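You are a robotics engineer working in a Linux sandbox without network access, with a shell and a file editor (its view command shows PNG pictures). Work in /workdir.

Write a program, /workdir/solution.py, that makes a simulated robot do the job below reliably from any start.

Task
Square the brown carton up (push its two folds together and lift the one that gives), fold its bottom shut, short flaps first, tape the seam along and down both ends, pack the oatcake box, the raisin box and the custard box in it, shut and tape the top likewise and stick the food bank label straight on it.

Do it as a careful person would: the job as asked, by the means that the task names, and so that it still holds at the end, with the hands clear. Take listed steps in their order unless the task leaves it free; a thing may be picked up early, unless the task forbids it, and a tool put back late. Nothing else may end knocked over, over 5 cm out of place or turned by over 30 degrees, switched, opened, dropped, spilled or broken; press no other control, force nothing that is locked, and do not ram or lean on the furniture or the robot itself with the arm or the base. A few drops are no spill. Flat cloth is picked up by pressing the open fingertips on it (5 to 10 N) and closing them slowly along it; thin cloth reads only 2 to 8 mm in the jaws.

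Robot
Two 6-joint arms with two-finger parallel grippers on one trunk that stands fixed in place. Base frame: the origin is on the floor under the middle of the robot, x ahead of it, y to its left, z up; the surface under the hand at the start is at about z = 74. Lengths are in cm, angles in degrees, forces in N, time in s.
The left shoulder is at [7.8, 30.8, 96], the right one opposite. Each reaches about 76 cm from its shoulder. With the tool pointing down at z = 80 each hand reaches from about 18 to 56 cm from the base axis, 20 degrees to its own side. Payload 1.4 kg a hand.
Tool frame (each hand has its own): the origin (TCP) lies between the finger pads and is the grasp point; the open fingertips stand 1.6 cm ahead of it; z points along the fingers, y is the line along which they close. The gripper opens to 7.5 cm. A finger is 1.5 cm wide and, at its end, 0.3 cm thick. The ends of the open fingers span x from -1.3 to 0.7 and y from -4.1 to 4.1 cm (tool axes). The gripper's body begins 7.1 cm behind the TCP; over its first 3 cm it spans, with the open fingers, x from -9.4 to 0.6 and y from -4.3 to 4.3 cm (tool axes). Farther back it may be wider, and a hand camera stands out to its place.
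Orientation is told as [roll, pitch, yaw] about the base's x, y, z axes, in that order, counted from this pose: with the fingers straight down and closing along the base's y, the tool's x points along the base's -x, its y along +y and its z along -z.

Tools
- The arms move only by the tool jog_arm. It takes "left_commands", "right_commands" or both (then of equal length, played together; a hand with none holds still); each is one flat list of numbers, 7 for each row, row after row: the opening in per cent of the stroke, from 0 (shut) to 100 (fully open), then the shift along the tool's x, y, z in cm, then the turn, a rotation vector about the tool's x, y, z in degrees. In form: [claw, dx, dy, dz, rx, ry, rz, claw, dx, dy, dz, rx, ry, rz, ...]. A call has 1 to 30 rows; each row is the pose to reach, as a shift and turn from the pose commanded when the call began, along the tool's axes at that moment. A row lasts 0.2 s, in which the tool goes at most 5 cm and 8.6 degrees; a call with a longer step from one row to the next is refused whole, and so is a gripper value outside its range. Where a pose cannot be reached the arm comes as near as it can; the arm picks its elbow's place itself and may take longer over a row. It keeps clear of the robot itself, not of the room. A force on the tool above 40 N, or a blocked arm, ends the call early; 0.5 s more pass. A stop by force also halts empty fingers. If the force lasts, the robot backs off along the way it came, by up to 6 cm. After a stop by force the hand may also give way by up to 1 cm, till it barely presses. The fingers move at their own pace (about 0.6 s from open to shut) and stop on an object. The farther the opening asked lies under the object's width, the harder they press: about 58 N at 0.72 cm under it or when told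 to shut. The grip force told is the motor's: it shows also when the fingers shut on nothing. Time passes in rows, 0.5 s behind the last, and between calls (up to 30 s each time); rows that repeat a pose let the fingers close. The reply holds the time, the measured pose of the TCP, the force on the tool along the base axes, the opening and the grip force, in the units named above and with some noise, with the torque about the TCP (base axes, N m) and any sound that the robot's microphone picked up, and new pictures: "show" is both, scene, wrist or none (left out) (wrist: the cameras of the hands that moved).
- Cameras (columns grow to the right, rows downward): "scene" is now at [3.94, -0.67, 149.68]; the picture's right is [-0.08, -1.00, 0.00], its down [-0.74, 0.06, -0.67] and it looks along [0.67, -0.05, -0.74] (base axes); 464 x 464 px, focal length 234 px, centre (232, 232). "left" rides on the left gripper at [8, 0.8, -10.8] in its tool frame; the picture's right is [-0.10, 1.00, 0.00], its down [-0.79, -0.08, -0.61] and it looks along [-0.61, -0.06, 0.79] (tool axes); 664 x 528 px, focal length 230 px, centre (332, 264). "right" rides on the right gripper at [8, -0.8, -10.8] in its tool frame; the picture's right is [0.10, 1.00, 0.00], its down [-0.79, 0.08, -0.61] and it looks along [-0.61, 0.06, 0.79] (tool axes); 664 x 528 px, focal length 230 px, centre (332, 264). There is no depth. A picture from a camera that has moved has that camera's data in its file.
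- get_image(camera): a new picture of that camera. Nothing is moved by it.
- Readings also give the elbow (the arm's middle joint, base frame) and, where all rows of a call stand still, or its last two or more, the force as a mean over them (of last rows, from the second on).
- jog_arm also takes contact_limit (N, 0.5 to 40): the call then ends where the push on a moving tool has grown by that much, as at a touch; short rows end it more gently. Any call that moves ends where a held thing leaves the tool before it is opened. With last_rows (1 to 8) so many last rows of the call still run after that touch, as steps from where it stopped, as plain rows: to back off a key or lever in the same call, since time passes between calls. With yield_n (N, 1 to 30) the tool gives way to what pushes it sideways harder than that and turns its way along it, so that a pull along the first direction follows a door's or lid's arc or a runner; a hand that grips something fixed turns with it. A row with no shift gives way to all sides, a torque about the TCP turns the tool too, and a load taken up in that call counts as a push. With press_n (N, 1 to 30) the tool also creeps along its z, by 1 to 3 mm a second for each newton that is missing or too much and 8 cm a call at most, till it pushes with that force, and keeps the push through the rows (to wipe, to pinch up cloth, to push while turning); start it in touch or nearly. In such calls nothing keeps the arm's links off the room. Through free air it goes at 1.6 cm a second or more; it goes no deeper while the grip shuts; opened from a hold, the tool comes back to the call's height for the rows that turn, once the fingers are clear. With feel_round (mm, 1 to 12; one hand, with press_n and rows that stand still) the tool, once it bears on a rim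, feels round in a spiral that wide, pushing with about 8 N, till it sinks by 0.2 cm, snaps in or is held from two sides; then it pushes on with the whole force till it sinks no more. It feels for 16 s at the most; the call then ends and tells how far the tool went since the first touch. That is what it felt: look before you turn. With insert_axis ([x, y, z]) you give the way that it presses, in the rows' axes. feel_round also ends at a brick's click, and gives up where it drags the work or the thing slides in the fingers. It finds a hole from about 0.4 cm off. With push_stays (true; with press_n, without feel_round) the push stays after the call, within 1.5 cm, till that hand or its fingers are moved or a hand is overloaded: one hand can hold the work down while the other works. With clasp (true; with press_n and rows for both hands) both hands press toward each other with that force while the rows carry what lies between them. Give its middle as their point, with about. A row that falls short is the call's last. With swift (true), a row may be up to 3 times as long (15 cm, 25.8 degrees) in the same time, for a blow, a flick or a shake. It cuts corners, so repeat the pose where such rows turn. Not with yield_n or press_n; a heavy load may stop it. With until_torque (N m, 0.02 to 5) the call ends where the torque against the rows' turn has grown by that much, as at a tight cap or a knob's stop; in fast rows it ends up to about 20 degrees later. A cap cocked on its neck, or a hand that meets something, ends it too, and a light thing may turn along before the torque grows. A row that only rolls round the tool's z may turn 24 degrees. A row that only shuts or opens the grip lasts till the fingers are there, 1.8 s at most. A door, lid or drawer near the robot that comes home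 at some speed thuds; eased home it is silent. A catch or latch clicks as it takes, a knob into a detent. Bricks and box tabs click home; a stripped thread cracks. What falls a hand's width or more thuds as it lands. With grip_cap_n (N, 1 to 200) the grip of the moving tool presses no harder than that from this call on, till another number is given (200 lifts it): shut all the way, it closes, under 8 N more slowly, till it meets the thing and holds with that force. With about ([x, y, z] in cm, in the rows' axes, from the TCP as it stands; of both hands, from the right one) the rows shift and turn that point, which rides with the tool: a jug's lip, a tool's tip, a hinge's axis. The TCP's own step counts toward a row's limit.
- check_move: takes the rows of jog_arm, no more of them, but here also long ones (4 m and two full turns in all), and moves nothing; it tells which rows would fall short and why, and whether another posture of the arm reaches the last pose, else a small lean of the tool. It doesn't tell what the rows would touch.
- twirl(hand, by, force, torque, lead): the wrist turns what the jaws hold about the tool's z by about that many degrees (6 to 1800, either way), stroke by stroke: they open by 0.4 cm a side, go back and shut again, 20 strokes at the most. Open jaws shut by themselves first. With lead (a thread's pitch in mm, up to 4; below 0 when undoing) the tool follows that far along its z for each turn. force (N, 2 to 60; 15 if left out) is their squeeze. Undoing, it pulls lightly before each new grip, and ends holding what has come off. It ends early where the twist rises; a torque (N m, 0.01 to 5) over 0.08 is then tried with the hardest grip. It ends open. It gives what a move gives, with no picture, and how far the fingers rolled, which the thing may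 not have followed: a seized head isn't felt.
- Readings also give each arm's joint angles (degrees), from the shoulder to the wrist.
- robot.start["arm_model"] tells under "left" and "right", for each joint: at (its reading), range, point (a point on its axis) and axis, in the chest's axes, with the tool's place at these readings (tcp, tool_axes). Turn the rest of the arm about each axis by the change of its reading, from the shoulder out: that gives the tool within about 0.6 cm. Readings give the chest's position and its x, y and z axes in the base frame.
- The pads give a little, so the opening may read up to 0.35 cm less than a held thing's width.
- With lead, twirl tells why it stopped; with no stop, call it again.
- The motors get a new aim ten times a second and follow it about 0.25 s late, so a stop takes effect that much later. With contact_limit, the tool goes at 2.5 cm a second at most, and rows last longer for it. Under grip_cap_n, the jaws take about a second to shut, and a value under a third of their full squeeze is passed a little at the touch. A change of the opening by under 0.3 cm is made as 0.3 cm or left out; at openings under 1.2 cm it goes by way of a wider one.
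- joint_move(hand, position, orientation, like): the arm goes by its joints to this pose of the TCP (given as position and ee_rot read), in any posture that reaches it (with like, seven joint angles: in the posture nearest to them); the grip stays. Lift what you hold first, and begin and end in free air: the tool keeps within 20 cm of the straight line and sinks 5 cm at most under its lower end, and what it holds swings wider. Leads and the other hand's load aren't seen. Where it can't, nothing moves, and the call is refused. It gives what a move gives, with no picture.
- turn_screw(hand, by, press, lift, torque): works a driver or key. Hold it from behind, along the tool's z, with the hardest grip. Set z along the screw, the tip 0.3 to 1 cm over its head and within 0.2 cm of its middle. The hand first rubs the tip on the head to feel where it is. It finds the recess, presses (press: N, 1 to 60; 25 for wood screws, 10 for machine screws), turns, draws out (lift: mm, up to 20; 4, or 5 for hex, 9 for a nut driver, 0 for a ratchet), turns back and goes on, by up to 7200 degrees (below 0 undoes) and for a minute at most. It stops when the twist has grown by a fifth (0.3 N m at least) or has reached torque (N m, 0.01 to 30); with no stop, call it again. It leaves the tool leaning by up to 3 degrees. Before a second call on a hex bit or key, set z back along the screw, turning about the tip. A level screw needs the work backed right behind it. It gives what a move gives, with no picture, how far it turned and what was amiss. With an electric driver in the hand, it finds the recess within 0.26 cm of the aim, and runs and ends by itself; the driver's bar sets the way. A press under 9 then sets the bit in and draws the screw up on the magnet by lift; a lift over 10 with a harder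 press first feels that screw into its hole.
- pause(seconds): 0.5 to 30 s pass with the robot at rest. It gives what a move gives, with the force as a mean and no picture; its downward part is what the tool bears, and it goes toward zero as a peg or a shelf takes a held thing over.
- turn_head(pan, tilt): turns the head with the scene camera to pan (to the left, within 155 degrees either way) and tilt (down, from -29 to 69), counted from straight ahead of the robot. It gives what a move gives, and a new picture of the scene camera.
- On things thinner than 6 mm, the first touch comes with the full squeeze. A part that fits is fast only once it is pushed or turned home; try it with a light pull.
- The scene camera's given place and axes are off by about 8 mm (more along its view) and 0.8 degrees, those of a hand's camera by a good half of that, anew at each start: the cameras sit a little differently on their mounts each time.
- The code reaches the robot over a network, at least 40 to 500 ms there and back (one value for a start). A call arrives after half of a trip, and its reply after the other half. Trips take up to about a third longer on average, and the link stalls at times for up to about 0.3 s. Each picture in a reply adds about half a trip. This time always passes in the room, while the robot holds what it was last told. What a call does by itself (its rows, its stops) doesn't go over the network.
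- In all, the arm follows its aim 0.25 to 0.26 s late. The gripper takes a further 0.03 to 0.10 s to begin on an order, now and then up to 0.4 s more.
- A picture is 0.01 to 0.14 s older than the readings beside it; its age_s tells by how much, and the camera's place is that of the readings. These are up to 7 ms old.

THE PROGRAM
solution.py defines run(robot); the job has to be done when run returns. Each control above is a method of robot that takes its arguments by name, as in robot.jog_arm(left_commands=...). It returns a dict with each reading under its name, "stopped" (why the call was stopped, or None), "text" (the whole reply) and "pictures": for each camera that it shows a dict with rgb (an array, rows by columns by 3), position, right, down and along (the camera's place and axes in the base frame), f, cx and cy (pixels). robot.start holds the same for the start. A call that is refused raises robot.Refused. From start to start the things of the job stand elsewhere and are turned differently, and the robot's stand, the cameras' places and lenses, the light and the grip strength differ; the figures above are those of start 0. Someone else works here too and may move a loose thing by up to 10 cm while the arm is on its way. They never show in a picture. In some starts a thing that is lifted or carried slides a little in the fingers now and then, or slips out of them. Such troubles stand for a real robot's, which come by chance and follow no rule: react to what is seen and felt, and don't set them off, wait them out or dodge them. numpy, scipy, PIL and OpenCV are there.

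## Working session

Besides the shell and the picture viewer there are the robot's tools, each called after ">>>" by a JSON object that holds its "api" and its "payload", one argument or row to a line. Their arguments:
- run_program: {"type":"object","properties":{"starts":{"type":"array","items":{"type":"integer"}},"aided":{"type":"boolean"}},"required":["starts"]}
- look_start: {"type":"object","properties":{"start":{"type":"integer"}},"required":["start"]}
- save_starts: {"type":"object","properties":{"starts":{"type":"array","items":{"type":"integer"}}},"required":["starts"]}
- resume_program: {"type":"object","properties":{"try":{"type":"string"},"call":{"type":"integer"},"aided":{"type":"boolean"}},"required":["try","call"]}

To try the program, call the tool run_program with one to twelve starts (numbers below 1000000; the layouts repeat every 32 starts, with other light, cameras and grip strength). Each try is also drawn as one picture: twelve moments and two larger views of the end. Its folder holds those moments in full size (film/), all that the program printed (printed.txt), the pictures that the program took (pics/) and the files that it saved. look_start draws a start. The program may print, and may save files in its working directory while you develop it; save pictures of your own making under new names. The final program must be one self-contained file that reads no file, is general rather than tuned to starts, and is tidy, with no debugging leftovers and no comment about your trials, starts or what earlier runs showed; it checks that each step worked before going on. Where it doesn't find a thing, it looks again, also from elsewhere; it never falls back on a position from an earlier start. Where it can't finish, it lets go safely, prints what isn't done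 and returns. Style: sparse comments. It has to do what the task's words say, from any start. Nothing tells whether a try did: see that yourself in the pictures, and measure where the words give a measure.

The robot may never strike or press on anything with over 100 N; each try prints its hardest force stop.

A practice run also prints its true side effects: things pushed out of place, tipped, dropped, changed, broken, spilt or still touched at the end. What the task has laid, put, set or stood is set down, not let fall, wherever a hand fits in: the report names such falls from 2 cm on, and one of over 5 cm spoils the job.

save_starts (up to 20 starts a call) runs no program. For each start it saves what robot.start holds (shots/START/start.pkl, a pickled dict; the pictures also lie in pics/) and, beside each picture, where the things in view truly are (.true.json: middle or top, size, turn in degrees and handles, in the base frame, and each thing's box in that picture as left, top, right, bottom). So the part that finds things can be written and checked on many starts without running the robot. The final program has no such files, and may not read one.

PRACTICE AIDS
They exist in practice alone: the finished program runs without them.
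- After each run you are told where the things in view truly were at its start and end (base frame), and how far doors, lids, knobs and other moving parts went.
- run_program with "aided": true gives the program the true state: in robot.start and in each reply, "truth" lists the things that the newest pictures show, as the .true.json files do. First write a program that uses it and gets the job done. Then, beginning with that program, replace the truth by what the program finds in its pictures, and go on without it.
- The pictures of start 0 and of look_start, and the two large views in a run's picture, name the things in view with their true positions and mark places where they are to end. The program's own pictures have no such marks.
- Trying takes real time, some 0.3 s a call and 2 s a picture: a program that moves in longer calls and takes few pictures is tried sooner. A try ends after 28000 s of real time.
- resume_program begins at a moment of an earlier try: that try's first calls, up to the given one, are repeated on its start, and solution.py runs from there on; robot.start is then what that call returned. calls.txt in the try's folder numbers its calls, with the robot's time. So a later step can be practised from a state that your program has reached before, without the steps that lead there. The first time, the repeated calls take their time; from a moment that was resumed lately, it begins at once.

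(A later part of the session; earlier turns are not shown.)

```bash
cd /workdir && sed -n 680,1036p src/job.py
```

```text
        """The left hand steadies the carton on the near flap while the right one folds the far flap."""
        def far(*more):
            return flap_aim(carton, self.hinge, 'right', True, *more)

        def near(*more):
            return flap_aim(aside, self.hinge, 'left', True, *more)

        aside = Block(carton.at(0.4, 5), carton.yaw, carton.size)
        self.touch_flaps(lambda out: {'left': near(45, out), 'right': far(start, out)})
        self.go([near(56), near(74, 0, 3), near(90, 0, 11)], step=1.2)
        self.crease(carton, True, ['right'], [a for a in LONG_STEPS if a > start])
        self.go(near(90, 0, 9), far(90, 0, 9))
        self.wait(4)
        self.leave_flaps(carton, True, {'right': 90})
        self.leave_flaps(aside, True, {'left': 90})
        self.go(self.left.aim.but((0, 3, 4)), self.right.aim.but((-1, -6, 3)))

    def fold_long(self):
        """Folds the long flaps one by one, till both stay more than half shut."""
        for _ in range(6):
            near, far = self.long_flaps()
            if self.packed:
                folds = (self.fold_near_packed, near), (self.fold_far_packed, far)
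            else:
                folds = (self.fold_far, far), (self.fold_near, near)
            fold, angle = next((way for way in folds if way[1] < 41), (None, 0))
            if not fold:
                return
            fold(self.position(), max(angle - 12, 0))
            note(self, 'short')
        raise Trouble('a long flap still stands')

    def hold(self, carton):
        """Presses both long flaps shut under the left hand's open jaws."""
        above = carton.size[2] - self.hinge
        self.travel(hold_aim(carton, self.hinge, above + 3))
        self.confirm_carton()
        self.steady('left')
        self.go([hold_aim(carton, self.hinge, min(z, above), f) for z, f in ((4, 0), (2, 3), (0.4, 8), (0.4, 15))], step=1)
        note(self, 'held')
        if abs(self.left.point()[2] - self.left.aim.p[2]) > 1.3:
            raise Trouble('the flaps do not lie flat')
        self.things['carton'] = Block(carton.foot, carton.yaw, (*carton.size[:2], self.hinge + 0.3))

    # ------------------------------------------------------------ tape

    def confirm_gun(self, gun):
        return self.unmoved('tape gun', gun, self.peer('right').gun(Block(gun.at(6), 0, (36, 36, 6))), 2.5)

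    def swivel_gun(self, to):
        """Slides and turns the gun on the table toward a place, as far as the wrist allows."""
        def within_reach(t, turn):
            return all(swivel_aim(blend(gun, to, k, 360), turn).joints('right')[1] > 2 for k in np.linspace(0, t, 9))

        gun = self.things['gun']
        share, turn = next((way for way in product((1, 0.75, 0.5, 0.25), (0, 180)) if within_reach(*way)), (0, 0))
        if not share:
            raise Trouble('the tape gun is out of reach')
        way = [blend(gun, to, t, 360) for t in np.linspace(0, share, 5)]
        self.travel(right=swivel_aim(gun, turn, 8, 100))
        self.confirm_gun(gun)
        self.go(right=swivel_aim(gun, turn), step=2)
        self.go(right=swivel_aim(gun, turn, 0, 0), hold=3, grip_cap_n=200)
        if not 1.5 < self.right.width < 3.6:
            raise Trouble('missed the tape gun')
        self.go(right=[swivel_aim(place, turn, 0.5) for place in way] + [swivel_aim(way[-1], turn)], step=1, turn=3)
        self.go(right=swivel_aim(way[-1], turn, 0, 100), hold=2)
        self.go(right=swivel_aim(way[-1], turn, 8))
        self.things['gun'] = way[-1]
        self.survey()

    def gun_slack(self, gun):
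        return self.slack('right', [gun_aim(gun, up) for up in (0, 8)], 'gun')

    def gun_station(self, gun):
        """The nearest place for the gun where the hand can take it the way it tapes with."""
        places = [Gun(gun.foot + (x, y, 0), yaw) for x, y, yaw in product(range(-10, 7, 2), range(-10, 11, 2), range(20, 61, 5))]
        others = self.blocks('gun')[1:] + [Block(self.spot.foot, 0, (40, 54, 10))]
        for place in sorted(places, key=lambda g: norm(g.at(9.5) - gun.at(9.5)) + abs(g.yaw - gun.yaw) / 6):
            if place.at(-9)[0] > self.edge and self.gun_slack(place) > 3.5 and min(b.gap(place.rim()) for b in others) > 2:
                return place
        raise Trouble('no place to take the tape gun from')

    def grip_gun(self, gun, width):
        self.go(right=self.right.aim.but(grip=0), hold=4, grip_cap_n=200)
        note(self, 'gun', self.right.width)
        if abs(self.right.width - width) > 1.1:
            raise Trouble('missed the tape gun')
        aim, rim = self.right.aim, gun.rim()
        del self.things['gun']
        self.right.held = np.column_stack([(rim[:, :3] - aim.p) @ aim.R, rim[:, 3]])
        self.right.load = 4.5, (gun.at(10.3, 0, 2.1) - aim.p) @ aim.R

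    def lay_gun(self, place, aim, *away):
        self.travel(right=aim.but(Z * 8), step=3, turn=6)
        note(self, 'gundown', 'red tape gun', self.right.p, self.right.width)
        self.go(right=[aim.but(Z * 3), aim.but(Z * 0.5)], step=1.2)
        self.right.held = self.right.load = self.put_down = None
        self.move(right=aim.but(Z * 0.2), step=1)
        self.move(right=aim.but(Z * 0.2, grip=away[0].grip), hold=3)
        self.things['gun'] = place
        self.go(right=away, step=1.5)

    def fetch_gun(self, gun):
        """Brings a fallen gun a step on: from its wrong side onto its edge, from there onto its right side, and then back."""
        def carried(aim, place):
            turn = place.axes @ gun.axes.T
            down = Aim(place.hub + turn @ (aim.p - gun.hub), turn @ aim.R, TCP, grip=0)
            return [down] + [down.but(Z * up - down.R[:, 2] * 4.5, grip=100) for up in (0, 8)]

        def rating(aim, place):
            room = min(place.rim()[:, 0].min() - self.edge - 5, *(b.gap(place.rim()) - 3 for b in self.blocks('gun')[1:]))
            room = min(room, self.slack('right', carried(aim, place), 'gun'), 0.5 if place.lie[0] == 180 else 3)
            return room + reach[aim] - norm(place.hub - self.gun_home.at(6)) / 20

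        roll = gun.lie[0]
        goals = {0: [(40, (0, 0))], 90: [(65, (24, gun.lie[1]))], 180: [(-115, (267, 51)), (55, (180, 0))]}[roll]
        reach = {aim: min(self.slack('right', [aim], 'gun'), 1) for aim in (fallen_aim(gun, turn) for turn in (0, 180))}
        places = [Tumbled((x, y, TABLE), yaw + by, lie) for (yaw, lie), x, y, by in product(goals, range(38, 60, 3), range(-52, -33, 4), (0, -15, 15))]
        aim, place = max(product(reach, places), key=lambda way: rating(*way))
        note(self, 'fetch', gun.lie, gun.foot, gun.yaw, gun.fit, 'red tape gun', place.foot, place.yaw, rating(aim, place))
        above = eased('right', aim.but(Z * 7))
        self.travel(right=above)
        self.go(right=eased('right', aim.but(Z * 4.5)))
        self.steady('right')
        self.go(right=aim, step=1)
        self.grip_gun(gun, 5.4 if roll == 90 else 2.5)
        self.put_down = lambda: self.lay_gun(place, *carried(aim, place))
        self.go(right=above.but(grip=0), step=2)
        self.put_down()
        self.fallen = roll > 0
        self.survey()

    def ready_gun(self):
        self.survey()
        self.gun_home = self.gun_home or self.things['gun']
        for _ in range(8):
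            gun = self.things['gun']
            if self.fallen:
                self.fetch_gun(gun)
            elif self.gun_slack(gun) < 1:
                self.swivel_gun(self.gun_station(gun))
            else:
                return
        raise Trouble('the tape gun does not come to lie within reach')

    def stow_gun(self):
        """Leaves the gun as it was found."""
        for _ in range(3):
            self.survey()
            gun, home = self.things['gun'], self.gun_home
            if norm(gun.at(9.5) - home.at(9.5)) < 3 and abs(wrap(gun.yaw - home.yaw)) < 15:
                return
            self.swivel_gun(home)
        raise Trouble('the tape gun is not back in its place')

    def take_gun(self):
        gun = self.things['gun']
        self.travel(right=gun_aim(gun, 8))
        self.go(right=gun_aim(gun, 3.5))
        seen = self.confirm_gun(gun)
        self.go(right=gun_aim(seen, 3))
        self.steady('right')
        self.go(right=gun_aim(seen), step=1.2)
        place = seen if self.gun_slack(gun) > 2 else self.gun_station(gun)
        self.grip_gun(seen, 2.5)
        self.put_down = lambda: self.lay_gun(place, gun_aim(place, 0, 0), gun_aim(place, 8))
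        self.go(right=gun_aim(seen, 8, 0), step=2)
        note(self, 'gunup', 'red tape gun', self.right.p)

    def run_tape(self, carton):
        """Lays tape up the right end wall and along the seam to just past its middle."""
        def aim(y, *more):
            aside = np.interp(y, (1 - LONG, 2.5 - LONG, 3), A(0.1, 0.3, 0.46) * askew - (0.4, 0.45, 0.6))  # pressed on, the gun straightens
            return roller_aim(carton, self.hinge, roller, y, *more).but(carton.W @ X * aside)

        def roll(y, z, fy=0, fz=0, **options):
            self.go(hold_aim(carton, self.hinge, 0.4, 15, 0.6 * fy), aim(y, z, fy, fz), step=0.7, **options)
            at = carton.W.T @ (self.right.point(roller) - carton.at(z=self.hinge))
            note(self, 'roll', round(y, 1), round(z, 1), fy, fz, at)
            return at[1:]

        roller, askew, low, off = GUN_GRIP.T @ (ROLLER - HANDLE), 0, max(-6.5, 5 - self.hinge), -LONG - 5
        beside = aim(off - 4, 6 - self.hinge).but(X * max(self.edge + 15 - carton.foot[0], 0))
        self.travel(right=beside.but(R=rotv(Y * 15) @ beside.R), step=3, turn=6)
        self.go(right=aim(off, 4.2), step=2.5)
        self.steady('right')
        seen = self.peer('left').roller(carton, self.hinge, off)
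        note(self, 'roller', seen is not None and seen - self.right.point(roller))
        if seen is None:
            raise Trouble('the tape gun sits askew in the hand')
        roller, askew = self.right.R.T @ (seen - self.right.p), (seen - self.right.point(roller)) @ carton.W @ X
        self.go(right=aim(off + 0.7, low), step=2)
        self.steady('right')
        self.right.way_out = [aim(off, 0), aim(off - 1, 5)]
        for y in np.arange(off + 3, off + 9, 0.8):
            wall = roll(y, low, hold=1)[0]
            if y - wall > 1.3:
                break
        else:
            raise Trouble('the roller did not meet the wall')
        pressed = min(roll(wall, low, 6.5)[0], wall + 1)
        roll(pressed, low, 6.5)
        roll(pressed, -1, 6.5)
        for z in np.arange(-0.2, 4.5, 0.6):
            y, top = roll(wall, z, 2.5)
            if y > wall + 1.8:
                break
        else:
            raise Trouble('the roller did not get over the edge')
        top = min(top, 1.6)
        roll(wall + 2.8, top + 0.5)
        self.steady('right', within=0.3)
        roll(wall + 2.8, top - 0.3, 0, -2)
        for y in (2.6, 2.4):
            top = roll(wall + y, top - 0.3, 0, -7.5)[1] + 0.2
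        if top < -0.7:
            raise Trouble('the roller slipped off the edge')
        self.right.way_out = []
        roll(wall + 14.4, top, 0.9, -7.5)
        self.go(right=[aim(wall + 14.4, top), aim(wall + 13, top + 4), aim(wall + 4, top + 6)], step=1.2)

    def tape_end(self, second):
        self.ready_gun()
        carton = self.position(taped_end=second)
        self.hold(carton)
        self.take_gun()
        self.run_tape(carton)
        self.put_down()
        self.go([hold_aim(carton, self.hinge, 0.4), hold_aim(carton, self.hinge, 5)], step=1.2)
        self.travel(REST['left'], inspect_aim(carton, self.hinge))
        down, before = self.peer('right').tape_down(carton, self.hinge), self.form
        carton = self.find_carton(standing(self.hinge), before)
        along = min(self.sight.taped(carton, self.hinge + 0.3, side) for side in (-1, 1)[:1 + second])
        note(self, 'taped', along, down)
        if along < 0.9 or down < 3:
            self.expect(carton, before)
            raise Trouble('the tape does not cover the seam and the end')
        self.expect(carton, standing(self.hinge))

    # ------------------------------------------------------------ packing

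    def put_in(self, name):
        options = pack_grasps(name)
        for _ in range(4):
            carton = self.position()
            if self.grasps(name, options):
                break
            if not self.park(name):
                self.draw(name)
        else:
            raise Trouble(f'no hold on the {name}')
        aims = pack_way(carton, BOXES[name], len(self.packed))
        self.lift_box(name, self.grasps(name, options)[0])
        self.travel(aims[0], step=3)
        self.steady('left')
        self.confirm_carton()
        for i, aim in enumerate(aims[1:]):
            self.left.way_out = aims[i::-1]
            self.go(aim, step=1.2)
            note(self, 'pack', name)
            short = self.left.p[2] - aim.p[2]
            if short > 3:
                raise Trouble(f'the {name} does not go in')
        if len(self.packed) == 1 and short > 1.2:  # a finger stands on the first box: edge that one aside
            self.go([aims[-1].but(carton.W @ A(x, 0, short + z)) for x, z in ((0, 0), (-1.8, 0), (-1.8, 0.8), (0, 0.8))] + aims[-1:], step=0.8)
            note(self, 'pack', name, 'aside')
        self.release(1)
        self.leave('left')
        note(self, 'pack', name)

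    def inside(self, name):
        carton = self.things['carton']
        self.travel(pack_way(carton, BOXES[name], len(self.packed))[0])
        return bool(self.peer('left').patches(name, Block(carton.foot, carton.yaw, (15, 22, 8)), 8, 2))

    def pack(self, name):
        if name in self.things or not self.inside(name):  # a box that slipped may have landed inside
            self.put_in(name)
            if not self.inside(name):
                raise Trouble(f'the {name} is not in the carton')
        self.packed.append(name)

    # ------------------------------------------------------------ label

    def take_label(self):
        """Pinches the end that overhangs the feeder and peels the label off; returns the hand and its tilt."""
        def rating(hand, tilt):
            way = [label_aim(label, hand, *at, 50, tilt) for at in ((-3, 2), (1.4, -0.7), (2.3, 0.7), (-2, 12))]
            return min(self.slack(hand, way, 'feeder'), 2.5) - tilt / 50

        self.find_label(True)
        label = self.label
        hand, tilt = max(product(HANDS, (48, 55, 62, 68)), key=lambda way: rating(*way) - (way[1] < 55))
        self.travel(**{hand: label_aim(label, hand, -3, 2, 50, tilt)})
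        label = self.unmoved('label', label, self.peer(hand).label_again(label, self.arm[hand].R), 2.5)
        self.one(hand, label_aim(label, hand, -1.2, 0.9, 50, tilt))
        self.steady(hand)
        self.one(hand, label_aim(label, hand, 1.4, -0.7, 50, tilt), step=1)
        self.arm[hand].loose = True
        self.one(hand, label_aim(label, hand, 1.8, -0.1, 12, tilt), hold=2)
        self.one(hand, label_aim(label, hand, 2.3, 0.7, 0, tilt), hold=5, grip_cap_n=15)
        note(self, 'pinch', hand, tilt, 'food bank label')
        self.one(hand, [label_aim(label, hand, 1.7, 4, 0, tilt), label_aim(label, hand, -2, 12, 0, tilt)], step=1.5)
        self.arm[hand].held = np.array([[0, 0, 4, 4], [0, 1.5 * SIDE[hand], 8.5, 4]])
        return hand, tilt

    def stick_label(self):
        limit = self.things['feeder'].corners()[:, 0].min() - 21
        carton = self.position(Block((max(min(39, limit), self.edge + 9, 33), -1, TABLE), 0, LABEL))
        hand, tilt = self.holder = self.holder or self.take_label()
        other, s = HANDS[hand == 'left'], SIDE[hand]
        hover, place = (Block(carton.at(x, s * y, UPRIGHT + 0.2), carton.yaw, LABEL) for x, y in ((-2.5, 5), (2.6, 0)))
        self.travel(**{hand: stick_aim(hover, hand, tilt, -3, 11)})
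        self.steady(hand)
        self.confirm_carton()
        end = Block(hover.at(0, -5.5 * s, 3), hover.yaw, LABEL)
        seen = self.sight.label_end(end, s)
        note(self, 'over', 'food bank label', carton.yaw, seen and seen.foot - end.foot, seen and seen.yaw)
        self.arm[hand].held = self.holder = None
        if seen is None:
            self.arm[hand].loose = False
            raise Trouble('the label is not in the hand')
        self.one(hand, stick_aim(place, hand, tilt, -3, 10.5))
        self.steady(hand)
        self.one(hand, [stick_aim(place, hand, tilt, -9.7 * (1 - cos(a)), 0.7 + 9.7 * sin(a)) for a in (48, 36, 24, 12, 0)], step=0.8)
        note(self, 'laid', 'food bank label')
        self.travel(**{other: rub_aim(place, other, 0, 4, 5)})
        self.one(other, [rub_aim(place, other, 0, *more) for more in ((3.8, 0), (3.8, 0, 6), (3.8, 1), (0.3, 1.5), (0.3, 0), (0.3, 0, 9))], step=1)
        self.one(hand, stick_aim(place, hand, tilt, 0.3, 1.2, 20), hold=3)
        self.one(hand, [stick_aim(place, hand, tilt, 4.5, 1.2, 20), stick_aim(place, hand, tilt, 12, 6, 20)], step=0.8)
        self.arm[hand].loose = False
        self.one(other, [rub_aim(place, other, 0, 0.3, up) for up in (0, 1.5, 6)], step=1.5)

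    def smooth_label(self):
        """Presses the label down all over, and checks that it lies straight."""
        carton = self.position()
        label = self.sight.stuck_label(carton, Block(carton.at(z=UPRIGHT + 0.2), carton.yaw, LABEL))
        note(self, 'done', 'food bank label', carton.yaw, label and label.foot - carton.foot, label and label.yaw)
        if label is None or abs(wrap(label.yaw - carton.yaw, 180)) > 8:
            raise Trouble('the label does not lie straight on the top')
        self.travel(rub_aim(label, 'left', 0, -3.8, 4))
        self.confirm_carton()
        for y, x in product((-3.8, 0, 3.8), (-2.2, 2.2)):
            self.go([rub_aim(label, 'left', x, y, *more) for more in ((1.5,), (0,), (0, 6), (0,), (1.5,))], step=1.5)
        self.go(self.left.aim.but(Z * 4))

    def plan(self):
        def shut(end):
            return [(f'fold the {end} short flaps', self.fold_short), (f'fold the {end} long flaps', self.fold_long),
                    (f'tape one end of the {end}', self.tape_end, False), (f'tape the other end of the {end}', self.tape_end, True)]

        return [('find the things', self.begin), ('clear the table', self.clear_table), ('make room', self.make_room),
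                ('square the carton up', self.square_up), ('stand it on end', self.stand_up, UPTURNED, TUBE_FORM), *shut('bottom'),
                ('tip it over', self.topple), ('stand it upright', self.stand_up, UPRIGHT, LYING_FORM),
                *((f'pack the {name}', self.pack, name) for name in BOXES), *shut('top'),
                ('stick the label on', self.stick_label), ('press the label down', self.smooth_label), ('put the tape gun back', self.stow_gun)]
```

```bash
cd /workdir && cat src/final.py src/dev.py src/main.py; cat tmp/realign.py; ls runs/158_start1053 runs/158_start1053/pics | head -80; cat runs/158_start1053/printed.txt
```

```text
def run(robot):
    job = Job(robot)
    steps = job.plan()
    try:
        while steps:
            job.attempt(*steps[0][1:])
            del steps[0]
        print('The carton is packed, taped and labelled.')
    except Trouble as trouble:
        print(f"Stopped: {trouble}. Not done: {', '.join(step[0] for step in steps)}.")
        with suppress(Trouble):
            job.rest()

import pickle, base64, sys, time
np.set_printoptions(precision=1, suppress=True, linewidth=200)
DRY = False; MOUNT27 = {'left': A(-0.16, 0.27, -0.78, 0, 0, 0), 'right': A(-0.44, -0.14, 0.09, 0, 0, 0)}; WHITE27 = {'left': A(175.4, 164.3, 152.7), 'right': A(200.3, 181.6, 166.)}
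KNOWN = ('t:', 'left_', 'right_', 'chest', 'head', 'left joints', 'right joints', 'stops so far')
PTS = {'brown carton': (0, -7.7, 0), 'brown carton left wall': (11.2, 0, 0), 'brown carton right wall': (-11.2, 0, 0), 'brown carton back wall': (0, 7.7, 0)}
def flapstr(T): return ' '.join(''.join(w[0] for w in n.split()[2:]) + f"={t['now']:.0f}" for n, t in sorted(T.items()) if 'now' in t and abs(t['now']) > 1.5 and abs(t['now'] - 90) > 0.7 and n.split()[2:] not in (['back', 'wall'], ['right', 'wall']))
FULL = open('full.txt', 'w'); _print = print
def out(s, loud=True):
    s = s.replace('  ', ' ').replace('[ ', '['); FULL.write(s + '\n'); FULL.flush()
    if loud: _print(s)
def print(*a): out(' '.join(map(str, a)))
def note(b, tag, *more):
    T = {t['name']: t for t in b.last.get('truth', [])}
    if tag == 'survey': more = [f"{k[:3]}{v.foot[:2]}{v.yaw:.0f}" for k, v in b.things.items() if k != 'carton']
    if tag == 'carton': c = b.things['carton']; more = [c.foot[:2], round(c.yaw, 1), f"h{c.size[2]:.1f} a{c.angle:.0f} fit{c.fit:.2f}"]
    if tag in ('roller', 'roll', 'lined') and 'handles' in T.get('red tape gun', ()):
        g = T['red tape gun']; h = A(*g['handles'][0]); d = A(*g['centre']) - h
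        ex = unit(rotv(X * 10.5) @ d); r = h + 23.4 * ex - 3.4 * np.cross(-X, ex)
        W = [A(*t['centre']) for n, t in T.items() if n in ('brown carton left wall', 'brown carton right wall')]
        F = [A(*t['centre']) for n, t in T.items() if n.split()[2:] in ([s, 'bottom' if b.hinge > 15 else 'top', 'flap'] for s in ('front', 'back'))]
        more = (*more, 'true', r - Z * (TABLE + b.hinge), g['tilt'], g['yaw'], f'a{np.degrees(np.arctan2(ex[1], -ex[2])):.1f}', 'F', b.right.force, np.mean(F, 0)[:2] if len(F) == 2 else '')
    s = f"[{tag} t{b.last['t']:.0f}] " + ' '.join(f"{m[:3]}{T[m]['centre']} y{T[m]['yaw']:.0f} t{T[m]['tilt']}" if isinstance(m, str) and m in T else f'{m:.2f}' if isinstance(m, float) else str(m) for m in more)
    for h, a in b.arm.items():
        if norm(a.aim.p - REST[h].p) > 1: s += f" {h[0].upper()}e{a.point(a.aim.at) - a.aim.p}"
    out(s + ' ' + flapstr(T), tag in LOUD)
LOUD = ()
_take = Body.take
def take(s, reply):
    for l in reply['text'].split('\n'):
        if l and not l.startswith(KNOWN): out(f"   ! t{reply['t']:.0f} " + l[:200], 'heard' not in l or 'thud' in l)
    _take(s, reply)
    if 'trace' in LOUD: out(f"   . t{reply['t']:.1f} " + ' '.join(f"{h[0]} aim{a.aim.p} e{a.point(a.aim.at) - a.aim.p} dq{ik(h, a.p, a.R)[0] - a.q} cmd{ik(h, *a.sent)[0] - a.q} F{a.force}" for h, a in s.arm.items() if norm(a.aim.p - REST[h].p) > 1), False)
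    return reply
Body.take = take
_standing = standing
def standing(*a): f = _standing(*a); f.key = a; return f
def plain(v):
    if isinstance(v, Form): return {'__form': getattr(v, 'key', None) or next(k for k in ('FLAT_FORM', 'TUBE_FORM', 'LYING_FORM', 'LIMP_FORM') if globals()[k] is v)}
    if isinstance(v, dict): return {k: plain(x) for k, x in v.items()}
    if isinstance(v, (list, tuple)): return type(v)(plain(x) for x in v)
    if type(v).__name__ in globals() and hasattr(v, '__dict__'): return {'__class': type(v).__name__, **plain({k: x for k, x in vars(v).items() if k not in ('sight', 'robot', 'last', 'left', 'right') and not k.startswith('_')})}
    return v
def build(v):
        if '__form' in v: k = v['__form']; return globals()[k] if isinstance(k, str) else standing(*(k + k[-1:] if len(k) == 3 else k))
        d = {k: build(x) for k, x in v.items() if k != '__class'}
        if '__class' in v:
            o = object.__new__(globals()[v['__class']]); o.__dict__.update(d); return o
        return d
    if isinstance(v, (list, tuple)): return type(v)(build(x) for x in v)
    return v
def checkpoint(b, tag):
    if not DRY: pickle.dump((b.last['t'], plain(b), {k: v for k, v in b.last.items() if k != 'pictures'}), open(f'ck_{tag}.pkl', 'wb'))
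def restore(robot):
    b = object.__new__(Job); b.robot = robot
    vars(b).update(vars(build(pickle.loads(base64.b64decode(RESUME))[1])))
    b.left, b.right = b.arm['left'], b.arm['right']
    if not isinstance(b.mount, dict): b.mount = {'scene': b.mount, **MOUNT27}; b.white = WHITE27
    for a in b.arm.values(): vars(a).setdefault('loose', False)
    vars(b).setdefault('holder', None); vars(b).setdefault('missed', []); vars(b).setdefault('fallen', False); vars(b).setdefault('limp', STAGE in TAGS[:5])
    if STAGE == 'upend': b.form = LIMP_FORM
    b.take(b.robot.start); b.look(); return b

TAGS = 'begin clear room square upend short1 long1 tape1 tape2 topple upright pack1 pack2 pack3 short2 long2 tape3 tape4 label smooth stow'.split()
def run(robot):
    b = restore(robot) if RESUME else Job(robot); stages = list(zip(TAGS, b.plan()))
    if RESUME: stages = stages[TAGS.index(STAGE) + 1:]
    for tag, (_, f, *args) in stages:
        try: b.attempt(f, *args, tries=TRIES)
        except Trouble as e: print('TROUBLE', tag, e, b.last['t']); break
        out(f"== {tag} {b.last['t']}", False); checkpoint(b, tag)
        if tag == UNTIL: break
    print('END', tag, b.last['t'])
    robot.get_image(camera='scene'); robot.turn_head(pan=150, tilt=-20)
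import sys
s=open('/workdir/solution.py').read()
s=s.replace("b.take(b.robot.start); b.look(); return b","""b.take(b.robot.start)
    for arm in b.arm.values(): b.take(b.robot.joint_move(hand=arm.hand, position=arm.sent[0].tolist(), orientation=to_rpy(arm.sent[1]).tolist(), like=np.insert(arm.q, 2, 0).tolist())); arm.grip = 100
    b.look(); return b""")
open('/workdir/solution.py','w').write(s)
runs/158_start1053:
calls.txt
film
film.png
pics
printed.txt
solution.py

runs/158_start1053/pics:
000_left.json
000_left.png
000_right.json
000_right.png
000_scene.json
000_scene.png
002_scene.json
002_scene.png
003_scene.json
003_scene.png
004_scene.json
004_scene.png
005_scene.json
005_scene.png
009_left.json
009_left.png
025_scene.json
025_scene.png
029_left.json
029_left.png
042_scene.json
042_scene.png
046_left.json
046_left.png
062_scene.json
062_scene.png
063_scene.json
063_scene.png
064_scene.json
064_scene.png
067_scene.json
067_scene.png
074_scene.json
074_scene.png
077_scene.json
077_scene.png
084_scene.json
084_scene.png
088_scene.json
088_scene.png
093_scene.json
093_scene.png
098_scene.json
098_scene.png
103_scene.json
103_scene.png
110_scene.json
110_scene.png
111_scene.json
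111_scene.png
114_scene.json
114_scene.png
119_scene.json
119_scene.png
121_scene.json
121_scene.png
127_scene.json
127_scene.png
130_scene.json
130_scene.png
135_scene.json
135_scene.png
141_scene.json
141_scene.png
142_scene.json
142_scene.png
144_scene.json
144_scene.png
150_scene.json
150_scene.png
153_scene.json
square_up: the carton is not square
square_up: the carton has moved
square_up: the carton is not square
square_up: the carton is not square
square_up: no free way for the arms
square_up: no free way for the arms
Stopped: no free way for the arms. Not done: square the carton up, stand it on end, fold the bottom short flaps, fold the bottom long flaps, tape one end of the bottom, tape the other end of the bottom, tip it over, stand it upright, pack the oatcake box, pack the raisin box, pack the custard box, fold the top short flaps, fold the top long flaps, tape one end of the top, tape the other end of the top, stick the label on, press the label down, put the tape gun back.
```

```bash
cd /workdir && cat src/poses.py
```

```text
# ---------------------------------------------------------------- the things, and the hands' poses on them

LONG, WIDE, WALL, FLAP = 11.2, 7.7, 10.1, 7.5
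FLAT, TUBE, LYING = A(25.2, 37.4, 1.3), A(25.2, 22.8, 15.8), A(17.9, 22.8, 15.8)
UPTURNED, UPRIGHT = 17.7, 10.6
LONG_STEPS = 12, 18, 24, 30, 36, 43, 50, 58, 66, 74, 82, 90
BOXES = {'oatcake box': A(13, 5.6, 4), 'raisin box': A(10, 5.4, 3.6), 'custard box': A(11, 5.5, 4.2)}
LABEL, FEEDER = A(11.4, 7.6, 7.5), A(11.8, 12, 7.5)
HOLDS = {'oatcake box': (-1, -10), 'raisin box': (0, -10), 'custard box': (-1.8, 0)}
GUN_GRIP = frame(A(cos(60), 0, -sin(60)), A(1, 0, 1))
HEAD = {'pan': 0, 'tilt': 69}
LOOKOUT = {hand: Aim((30, 36 * s, 106), lean(-35 * s, 22), TCP, grip=100) for hand, s in SIDE.items()}
HANDLE, HUB, ROLLER = A(2.3, 0, -0.8), A(12.8, 2.7, 0), A(23.4, -3.4, 0)
GUN_BALLS = np.array([[-4, 0, 0, 2.2], [0, 0, 0, 2.2], [4, 0, 0, 2.2], [*HUB, 5.6], [18, -1, 0, 3.5], [*ROLLER, 2]])


class Gun(Block):
    """The tape gun lying on its side, told by the middle of its handle."""

    def __init__(self, foot, yaw, size=(0, 0, 0)):
        super().__init__(foot, yaw, size)

    def rim(self):
        return np.array([[*self.at(x, y, 2.9), r] for x, y, _, r in GUN_BALLS])

    def gap(self, s):
        return apart(self.rim(), s)


class Tumbled(Gun):
    """The tape gun in any way that it can come to rest, told by its roll; a lie is its roll and pitch."""
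    LIES = (0, 0), (180, 0), (90, 7), (90, -129), (90, 158)

    def __init__(self, foot, yaw, lie):
        super().__init__(foot, yaw)
        self.lie, self.axes = lie, self.W @ rotv(X * lie[0]) @ rotv(Z * lie[1])
        self.hub = self.foot + Z * (5.6 * abs(sin(lie[0])) + 2.9 * abs(cos(lie[0])))

    def at(self, x=0, y=0, z=0):
        return self.hub + self.axes @ (A(x, y, z - 2.9) - HUB)

    def faces(self, eye):
        return (eye - self.hub) @ self.axes[:, 2] > 0


def eased(hand, aim):
    """The aim with the tool leant outward just as far as the arm needs."""
    axis = unit(np.cross(aim.p - A(6, 30 * SIDE[hand], 0), Z))
    leant = (aim.but(R=rotv(axis * tilt) @ aim.R) for tilt in range(0, 46, 3))
    return next((a for a in leant if a.joints(hand)[1] > 3), aim)


def box_aim(box, grasp, up=0, grip=None):
    """grasp: how far the jaws sit from the middle, and their pitch, side lean and turn on the box."""
    shift, pitch, side, turn = grasp
    W = box.W @ rotv(Z * turn)
    R = W @ rpy(side, pitch, 0)
    tcp = W @ A(shift, -side / 60, box.size[2] - 0.4 - abs(side) / 40)
    return Aim(box.at(z=up), R, -R.T @ tcp, grip=grip)


def pack_grasps(name):
    return [(*HOLDS[name], 0, turn) for turn in (0, 180)]


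def pack_way(carton, size, count):
    """The jaws' way down between the standing flaps, for the first, second or third box."""
    z = size[2] + 0.3
    if count == 2:
        way = (-1.8, 20), (-1.8, 15), (-2.2, 11), (-3, 6.5), (-3, 3.7)
        return [eased('left', Aim(carton.at(x, -3.3, z + up), carton.W @ DOWN, TCP)) for x, up in way]
    x, tilt = ((-3.3, 11), (3.6, -13))[count]
    way = [(0, 1.5, 25, 0), (0, 1.5, 15, 0), (0, 1.5, 9.2, 0), (0.8, -1.1, 9.2, 0), (1, -1.2, 7.2, 2), (1, -2.2, z + 1.8, 10), (1, -2.3, z + 0.4, 10)]
    return [eased('left', Aim(carton.at(x * k, y, h), carton.W @ rotv(Y * tilt * k) @ lean(-90, pitch), TCP)) for k, y, h, pitch in way]


def off_body(hand, aims, margin):
    """The first of the aims that keeps so far from the robot's base plate, or else the last."""
    def gap(aim):
        q = aim.joints(hand)[0]
        return off_plate(balls(hand, q + give(hand, q, aim.p, aim.f), (aim.grip or 0) * 0.075))

    return next((aim for aim in aims if gap(aim) > margin), aims[-1])


def drag_aim(flat, hand, z, f=(0, 0, 0)):
    R = lean(-40, 25) if hand == 'left' else lean(15, 15)
    aim = eased(hand, Aim(flat.at(-2, 14 * SIDE[hand], z), R, f=(0, 0, -6), grip=0))
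    return off_body(hand, [aim.but(R=rotv(Y * tilt) @ aim.R) for tilt in range(0, 21, 2)], 2.5).but(f=f)


def pin_aims(flat):
    """The left fingertip on the lower layer's near edge: as it feels its way, and as it holds, leant clear of the rising walls."""
    def aim(x, f, pitch, side=28, roll=100):
        R = rotv(-Y * pitch) @ rotv(-X * side) @ lean(0, 0, -roll)
        return Aim(flat.at(x - 12.6, 6.3), flat.W @ R, f=flat.W @ A(*f), grip=0)

    holds = [aim(1, (3, 0, -19), *way) for way in ((31,), (29,), (28, 30, 95), (28, 32, 90), (26, 32, 90))]
    return off_body('left', [aim(-1.6, (0, 0, -11), pitch) for pitch in range(26, 0, -2)], 0.9), off_body('left', holds, 0.8)


def raise_aim(flat, floor, angle, out=0, f=0):
    """The right hand's lower finger under the fold that gives, with its wall raised to an angle."""
    up, r = np.interp(angle, [0, 20, 60, 90], [0, 0.8, 1.6, 0]), np.interp(angle, [60, 90], [15, 13.4])
    inward = A(0, sin(angle), cos(angle))
    p = A(np.interp(angle, [45, 100], [-9, 1.5]), -3.75 - r * cos(angle), floor + r * sin(angle))
    p -= inward * (0.35 + out) if angle > 60 else Y * out
    forward = np.interp(flat.at(-10, -18.7)[0], [28, 38], [-8, 22])
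    R = rotv(X * np.interp(angle, [0, 30, 80, 140], [48, 45, 25, 20])) @ lean(0, np.interp(angle, [30, 100], [forward, 2]))
    return Aim(flat.at(*p), flat.W @ R, TIP - A(0, 3.8, up), flat.W @ (Y if angle < 90 else inward) * f, 100)


def upend_aim(lying, angle, pitch=None, depth=2.5, up=0.5, grip=0):
    """The right jaws round the upper near flap, with the carton tipped over its far edge by an angle."""
    length = lying.size[0]
    R = rotv(Y * (pitch or np.clip(angle, 27, 84))) @ frame(A(cos(30), sin(30), 0), A(sin(30), -cos(30), 0))
    return Aim(lying.at(length / 2, 0, up) + lying.W @ rotv(Y * angle) @ A(depth - length, -1.5, 15.4), lying.W @ R, TCP, grip=grip)


def corner(carton, skew, far, left):
    """The foot of one corner of the standing carton, with its end walls so many degrees out of square."""
    return carton.at(far * WIDE * cos(skew), left * LONG + far * WIDE * sin(skew))


def flap_axes(carton, hand, long, angle):
    """A folding flap's outward normal, and the way from its crease to its edge."""
    out = carton.W @ (-X if long else Y) * SIDE[hand]
    return np.array([out * cos(angle) + Z * sin(angle), Z * cos(angle) - out * sin(angle)])


def flap_aim(carton, hinge, hand, long, angle, out=0, push=0, down=0):
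    s, axes = SIDE[hand], flap_axes(carton, hand, long, angle)
    if long:
        way = np.interp(carton.foot[0] + carton.yaw * 0.3 + hinge * 0.4, [47, 53], [91, 73])
        out += (s < 0) * 2.3 * cos(way) * max(1 - angle / 45, 0)
        p = carton.at(-s * WIDE, 2 * s - 1 - (hinge == UPRIGHT), hinge) + A(0.5 + out, np.interp(angle, [30, 90], [6, 5.75 + s / 4])) @ axes
        tilt = np.interp(carton.foot[0], [36, 39], [54, 60]) if hinge == UPTURNED else np.interp(angle, [30, 58, 90], [54, 50, 34])
        R, at = lean(0, tilt) if s > 0 else lean(way, 57), TIP
    else:
        p = carton.at(0, s * LONG, hinge - 0.4) + A(0.3 + out, 5.9) @ axes
        R, at = lean(-s * 90, np.interp(angle, [0, 45, 90, 135, 152], [18, 22, 30, 28, 18])), TIP - X * np.interp(angle, [20, 60], [0.7, 0])
    return Aim(p, carton.W @ R, at, -push * axes[0] - Z * down, 100 * (s > 0 or not long))


def hold_aim(carton, hinge, z, f=0, brace=0):
    return Aim(carton.at(0, 8.3, hinge + z), carton.W @ lean(-90, 34), f=carton.W @ A(0, -brace, -f), grip=100)


def swivel_aim(gun, turn, up=0, grip=None):
    return eased('right', Aim(gun.at(2, 0, 2.9 + up), gun.W @ lean(turn, 0), TCP, grip=grip))


def fallen_aim(gun, turn):
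    """The jaws from above, over the roll of a gun on its edge or the handle of one on its side."""
    return eased('right', Aim(gun.hub + Z * 3.8 if gun.lie[0] == 90 else gun.at(2.2, 0, 2.3), gun.W @ lean(turn, 0), TCP, grip=100))


def gun_aim(gun, up=0, grip=100):
    return Aim(gun.at(*HANDLE) + Z * (2.9 + up), gun.W @ GUN_GRIP, TCP, grip=grip)


def roller_aim(carton, hinge, roller, y, z, fy=0, fz=0):
    R = np.column_stack([-Z, -Y, -X]) @ GUN_GRIP
    return Aim(carton.at(0, y, hinge + z), carton.W @ R, roller, carton.W @ A(0, fy, fz), 0)


def inspect_aim(carton, hinge):
    return eased('right', Aim(carton.at(0, -LONG - 11, hinge + 3), carton.W @ lean(90, 55), TCP, grip=100))


def clasp_aim(centre, way, reach, hand, tilt, out=0, f=0, lead=0):
    """A shut fingertip on the wall whose normal heads `way` (the left hand's), or on the one opposite."""
    outward = SIDE[hand] * A(cos(way), sin(way), 0)
    p = centre + outward * (reach + 0.4 + out) + np.cross(Z, outward) * lead
    return eased(hand, Aim(p, lean(-SIDE[hand] * 74, tilt), f=-outward * f, grip=0))


def shove_aim(carton, hand, way, out=0):
    """A shut fingertip by the end of the near wall (way 1) or the far one (way -1)."""
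    s, finger = SIDE[hand], 2.4 if carton.size[2] > 12 else 1.3
    return eased(hand, Aim(carton.at(-way * (WIDE + finger + out), s * 8.3, 7.5), carton.W @ lean(-s * (90 - 6 * way), 52), grip=0))


def topple_aim(carton, edge, hand, angle, out=0, f=0):
    """A shut fingertip on an end wall, turning along as the carton tips over its far edge by an angle."""
    s, k, pitch = SIDE[hand], np.interp(angle, [0, 40], [0, 1]), np.interp(angle, [0, 60, 70, 90], [-42, 16, 16, 6])
    W = rotv(Z * carton.yaw * (1 - k))
    p = carton.at(WIDE) * (1 - k) + edge * k + W @ rotv(Y * angle) @ A(-12.3, s * (LONG + 0.4 + out), 12)
    return Aim(p, W @ rotv(Y * pitch) @ rotv(-X * 42 * s) @ DOWN, f=-W @ Y * s * f, grip=0)


def label_aim(label, hand, depth, up, grip, tilt):
    return Aim(label.at(depth - 5.7, 0, 7.5 + up), label.W @ lean(0, tilt, 90 * SIDE[hand]), grip=grip)


def stick_aim(place, hand, tilt, back, up, grip=0):
    s = SIDE[hand]
    return Aim(place.at(0, s * (3.8 + back), up), place.W @ lean(-90 * s, tilt, 90 * s), grip=grip)


def rub_aim(place, hand, x, y, up, f=0):
    s = SIDE[hand]
    return Aim(place.at(x, s * y, up), place.W @ lean(-90 * s, 40), f=-Z * f, grip=0)


def spacing(a, b):
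    return min(a.gap(b.rim()), b.gap(a.rim()))


def blend(a, b, t, period=180):
    return type(a)(a.foot + (b.foot - a.foot) * t, a.yaw + wrap(b.yaw - a.yaw, period) * t, a.size)
```

```bash
cd /workdir && R=158/1053; ls runs/158_start1053/pics/*.png | wc -l; cat m.py | head -30; python3 m.py 4 $R/064_scene $R/074_scene $R/077_scene $R/084_scene $R/088_scene $R/093_scene $R/098_scene $R/103_scene $R/110_scene $R/111_scene $R/114_scene $R/119_scene; sed -n 60,125p runs/158_start1053/calls.txt | cut -c1-150
```

```text
44
import sys,glob,os
from PIL import Image, ImageDraw
# m.py cols run/start/pic[:crop[:scale]] ...   pic: prefix in pics, or film/NN, or -k_cam (k-th last of a camera)
ims=[]; cols=int(sys.argv[1])
for a in sys.argv[2:]:
    p=a.split(':'); run,st,name=p[0].split('/',2); d=f'/workdir/runs/{run}_start{st}'
    if name.startswith('-'): k,cam=name.split('_'); fs=[sorted(glob.glob(f'{d}/pics/*{cam}.png'),key=lambda f:int(os.path.basename(f).split('_')[0]))[int(k)]]
    else: fs=sorted(glob.glob(f'{d}/pics/{name}*.png') or glob.glob(f'{d}/{name}*.png'))
    for f in fs:
        im=Image.open(f).convert('RGB')
        if len(p)>1 and p[1]: im=im.crop(tuple(map(int,p[1].split(','))))
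        if len(p)>2: k=float(p[2]); im=im.resize((int(im.width*k),int(im.height*k)),Image.LANCZOS)
        ImageDraw.Draw(im).text((3,3),st+'/'+os.path.basename(f)[:-4],fill=(255,255,0)); ims.append(im)
w=max(i.width for i in ims);h=max(i.height for i in ims)
M=Image.new('RGB',(w*min(cols,len(ims)),h*((len(ims)+cols-1)//cols)))
for k,im in enumerate(ims): M.paste(im,((k%cols)*w,(k//cols)*h))
M.save('/workdir/tmp/m.png'); print(M.size)
(1856, 1392)
60 116.8 s jog_arm
61 117.2 s get_image
62 119.8 s jog_arm
63 121.7 s jog_arm
64 124.7 s jog_arm
65 126.6 s jog_arm
66 128.5 s jog_arm
67 128.8 s get_image
68 131.9 s jog_arm
69 137.0 s jog_arm
70 137.3 s get_image
71 142.7 s jog_arm
72 151.5 s pause
73 154.9 s jog_arm
74 155.2 s get_image
75 160.9 s jog_arm
76 169.7 s pause
77 173.6 s jog_arm
78 173.9 s get_image
79 179.7 s jog_arm
80 188.5 s pause
81 192.4 s jog_arm
82 192.8 s get_image
83 194.3 s jog_arm
84 197.9 s jog_arm
85 205.2 s jog_arm
86 206.3 s jog_arm
87 207.3 s joint_move
88 207.7 s get_image
89 208.5 s get_image
90 216.7 s jog_arm
91 217.9 s jog_arm
92 218.2 s get_image
93 221.1 s jog_arm
94 223.6 s jog_arm
95 230.6 s jog_arm
96 230.9 s get_image
97 238.3 s jog_arm
98 238.7 s get_image
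99 241.2 s jog_arm
100 243.1 s jog_arm
101 246.1 s jog_arm
102 248.2 s jog_arm
103 249.8 s jog_arm
104 250.1 s get_image
105 255.0 s jog_arm
106 259.5 s jog_arm
107 259.9 s get_image
108 265.4 s jog_arm
109 274.3 s pause
110 277.9 s jog_arm
111 278.2 s get_image
112 279.8 s jog_arm
113 283.4 s jog_arm
114 289.4 s jog_arm
115 290.5 s joint_move
116 291.6 s joint_move
117 291.9 s get_image
118 292.7 s get_image
119 297.3 s jog_arm
120 297.6 s get_image
121 300.5 s jog_arm
122 304.8 s jog_arm
123 307.2 s jog_arm
124 310.9 s jog_arm
125 311.9 s joint_move
```

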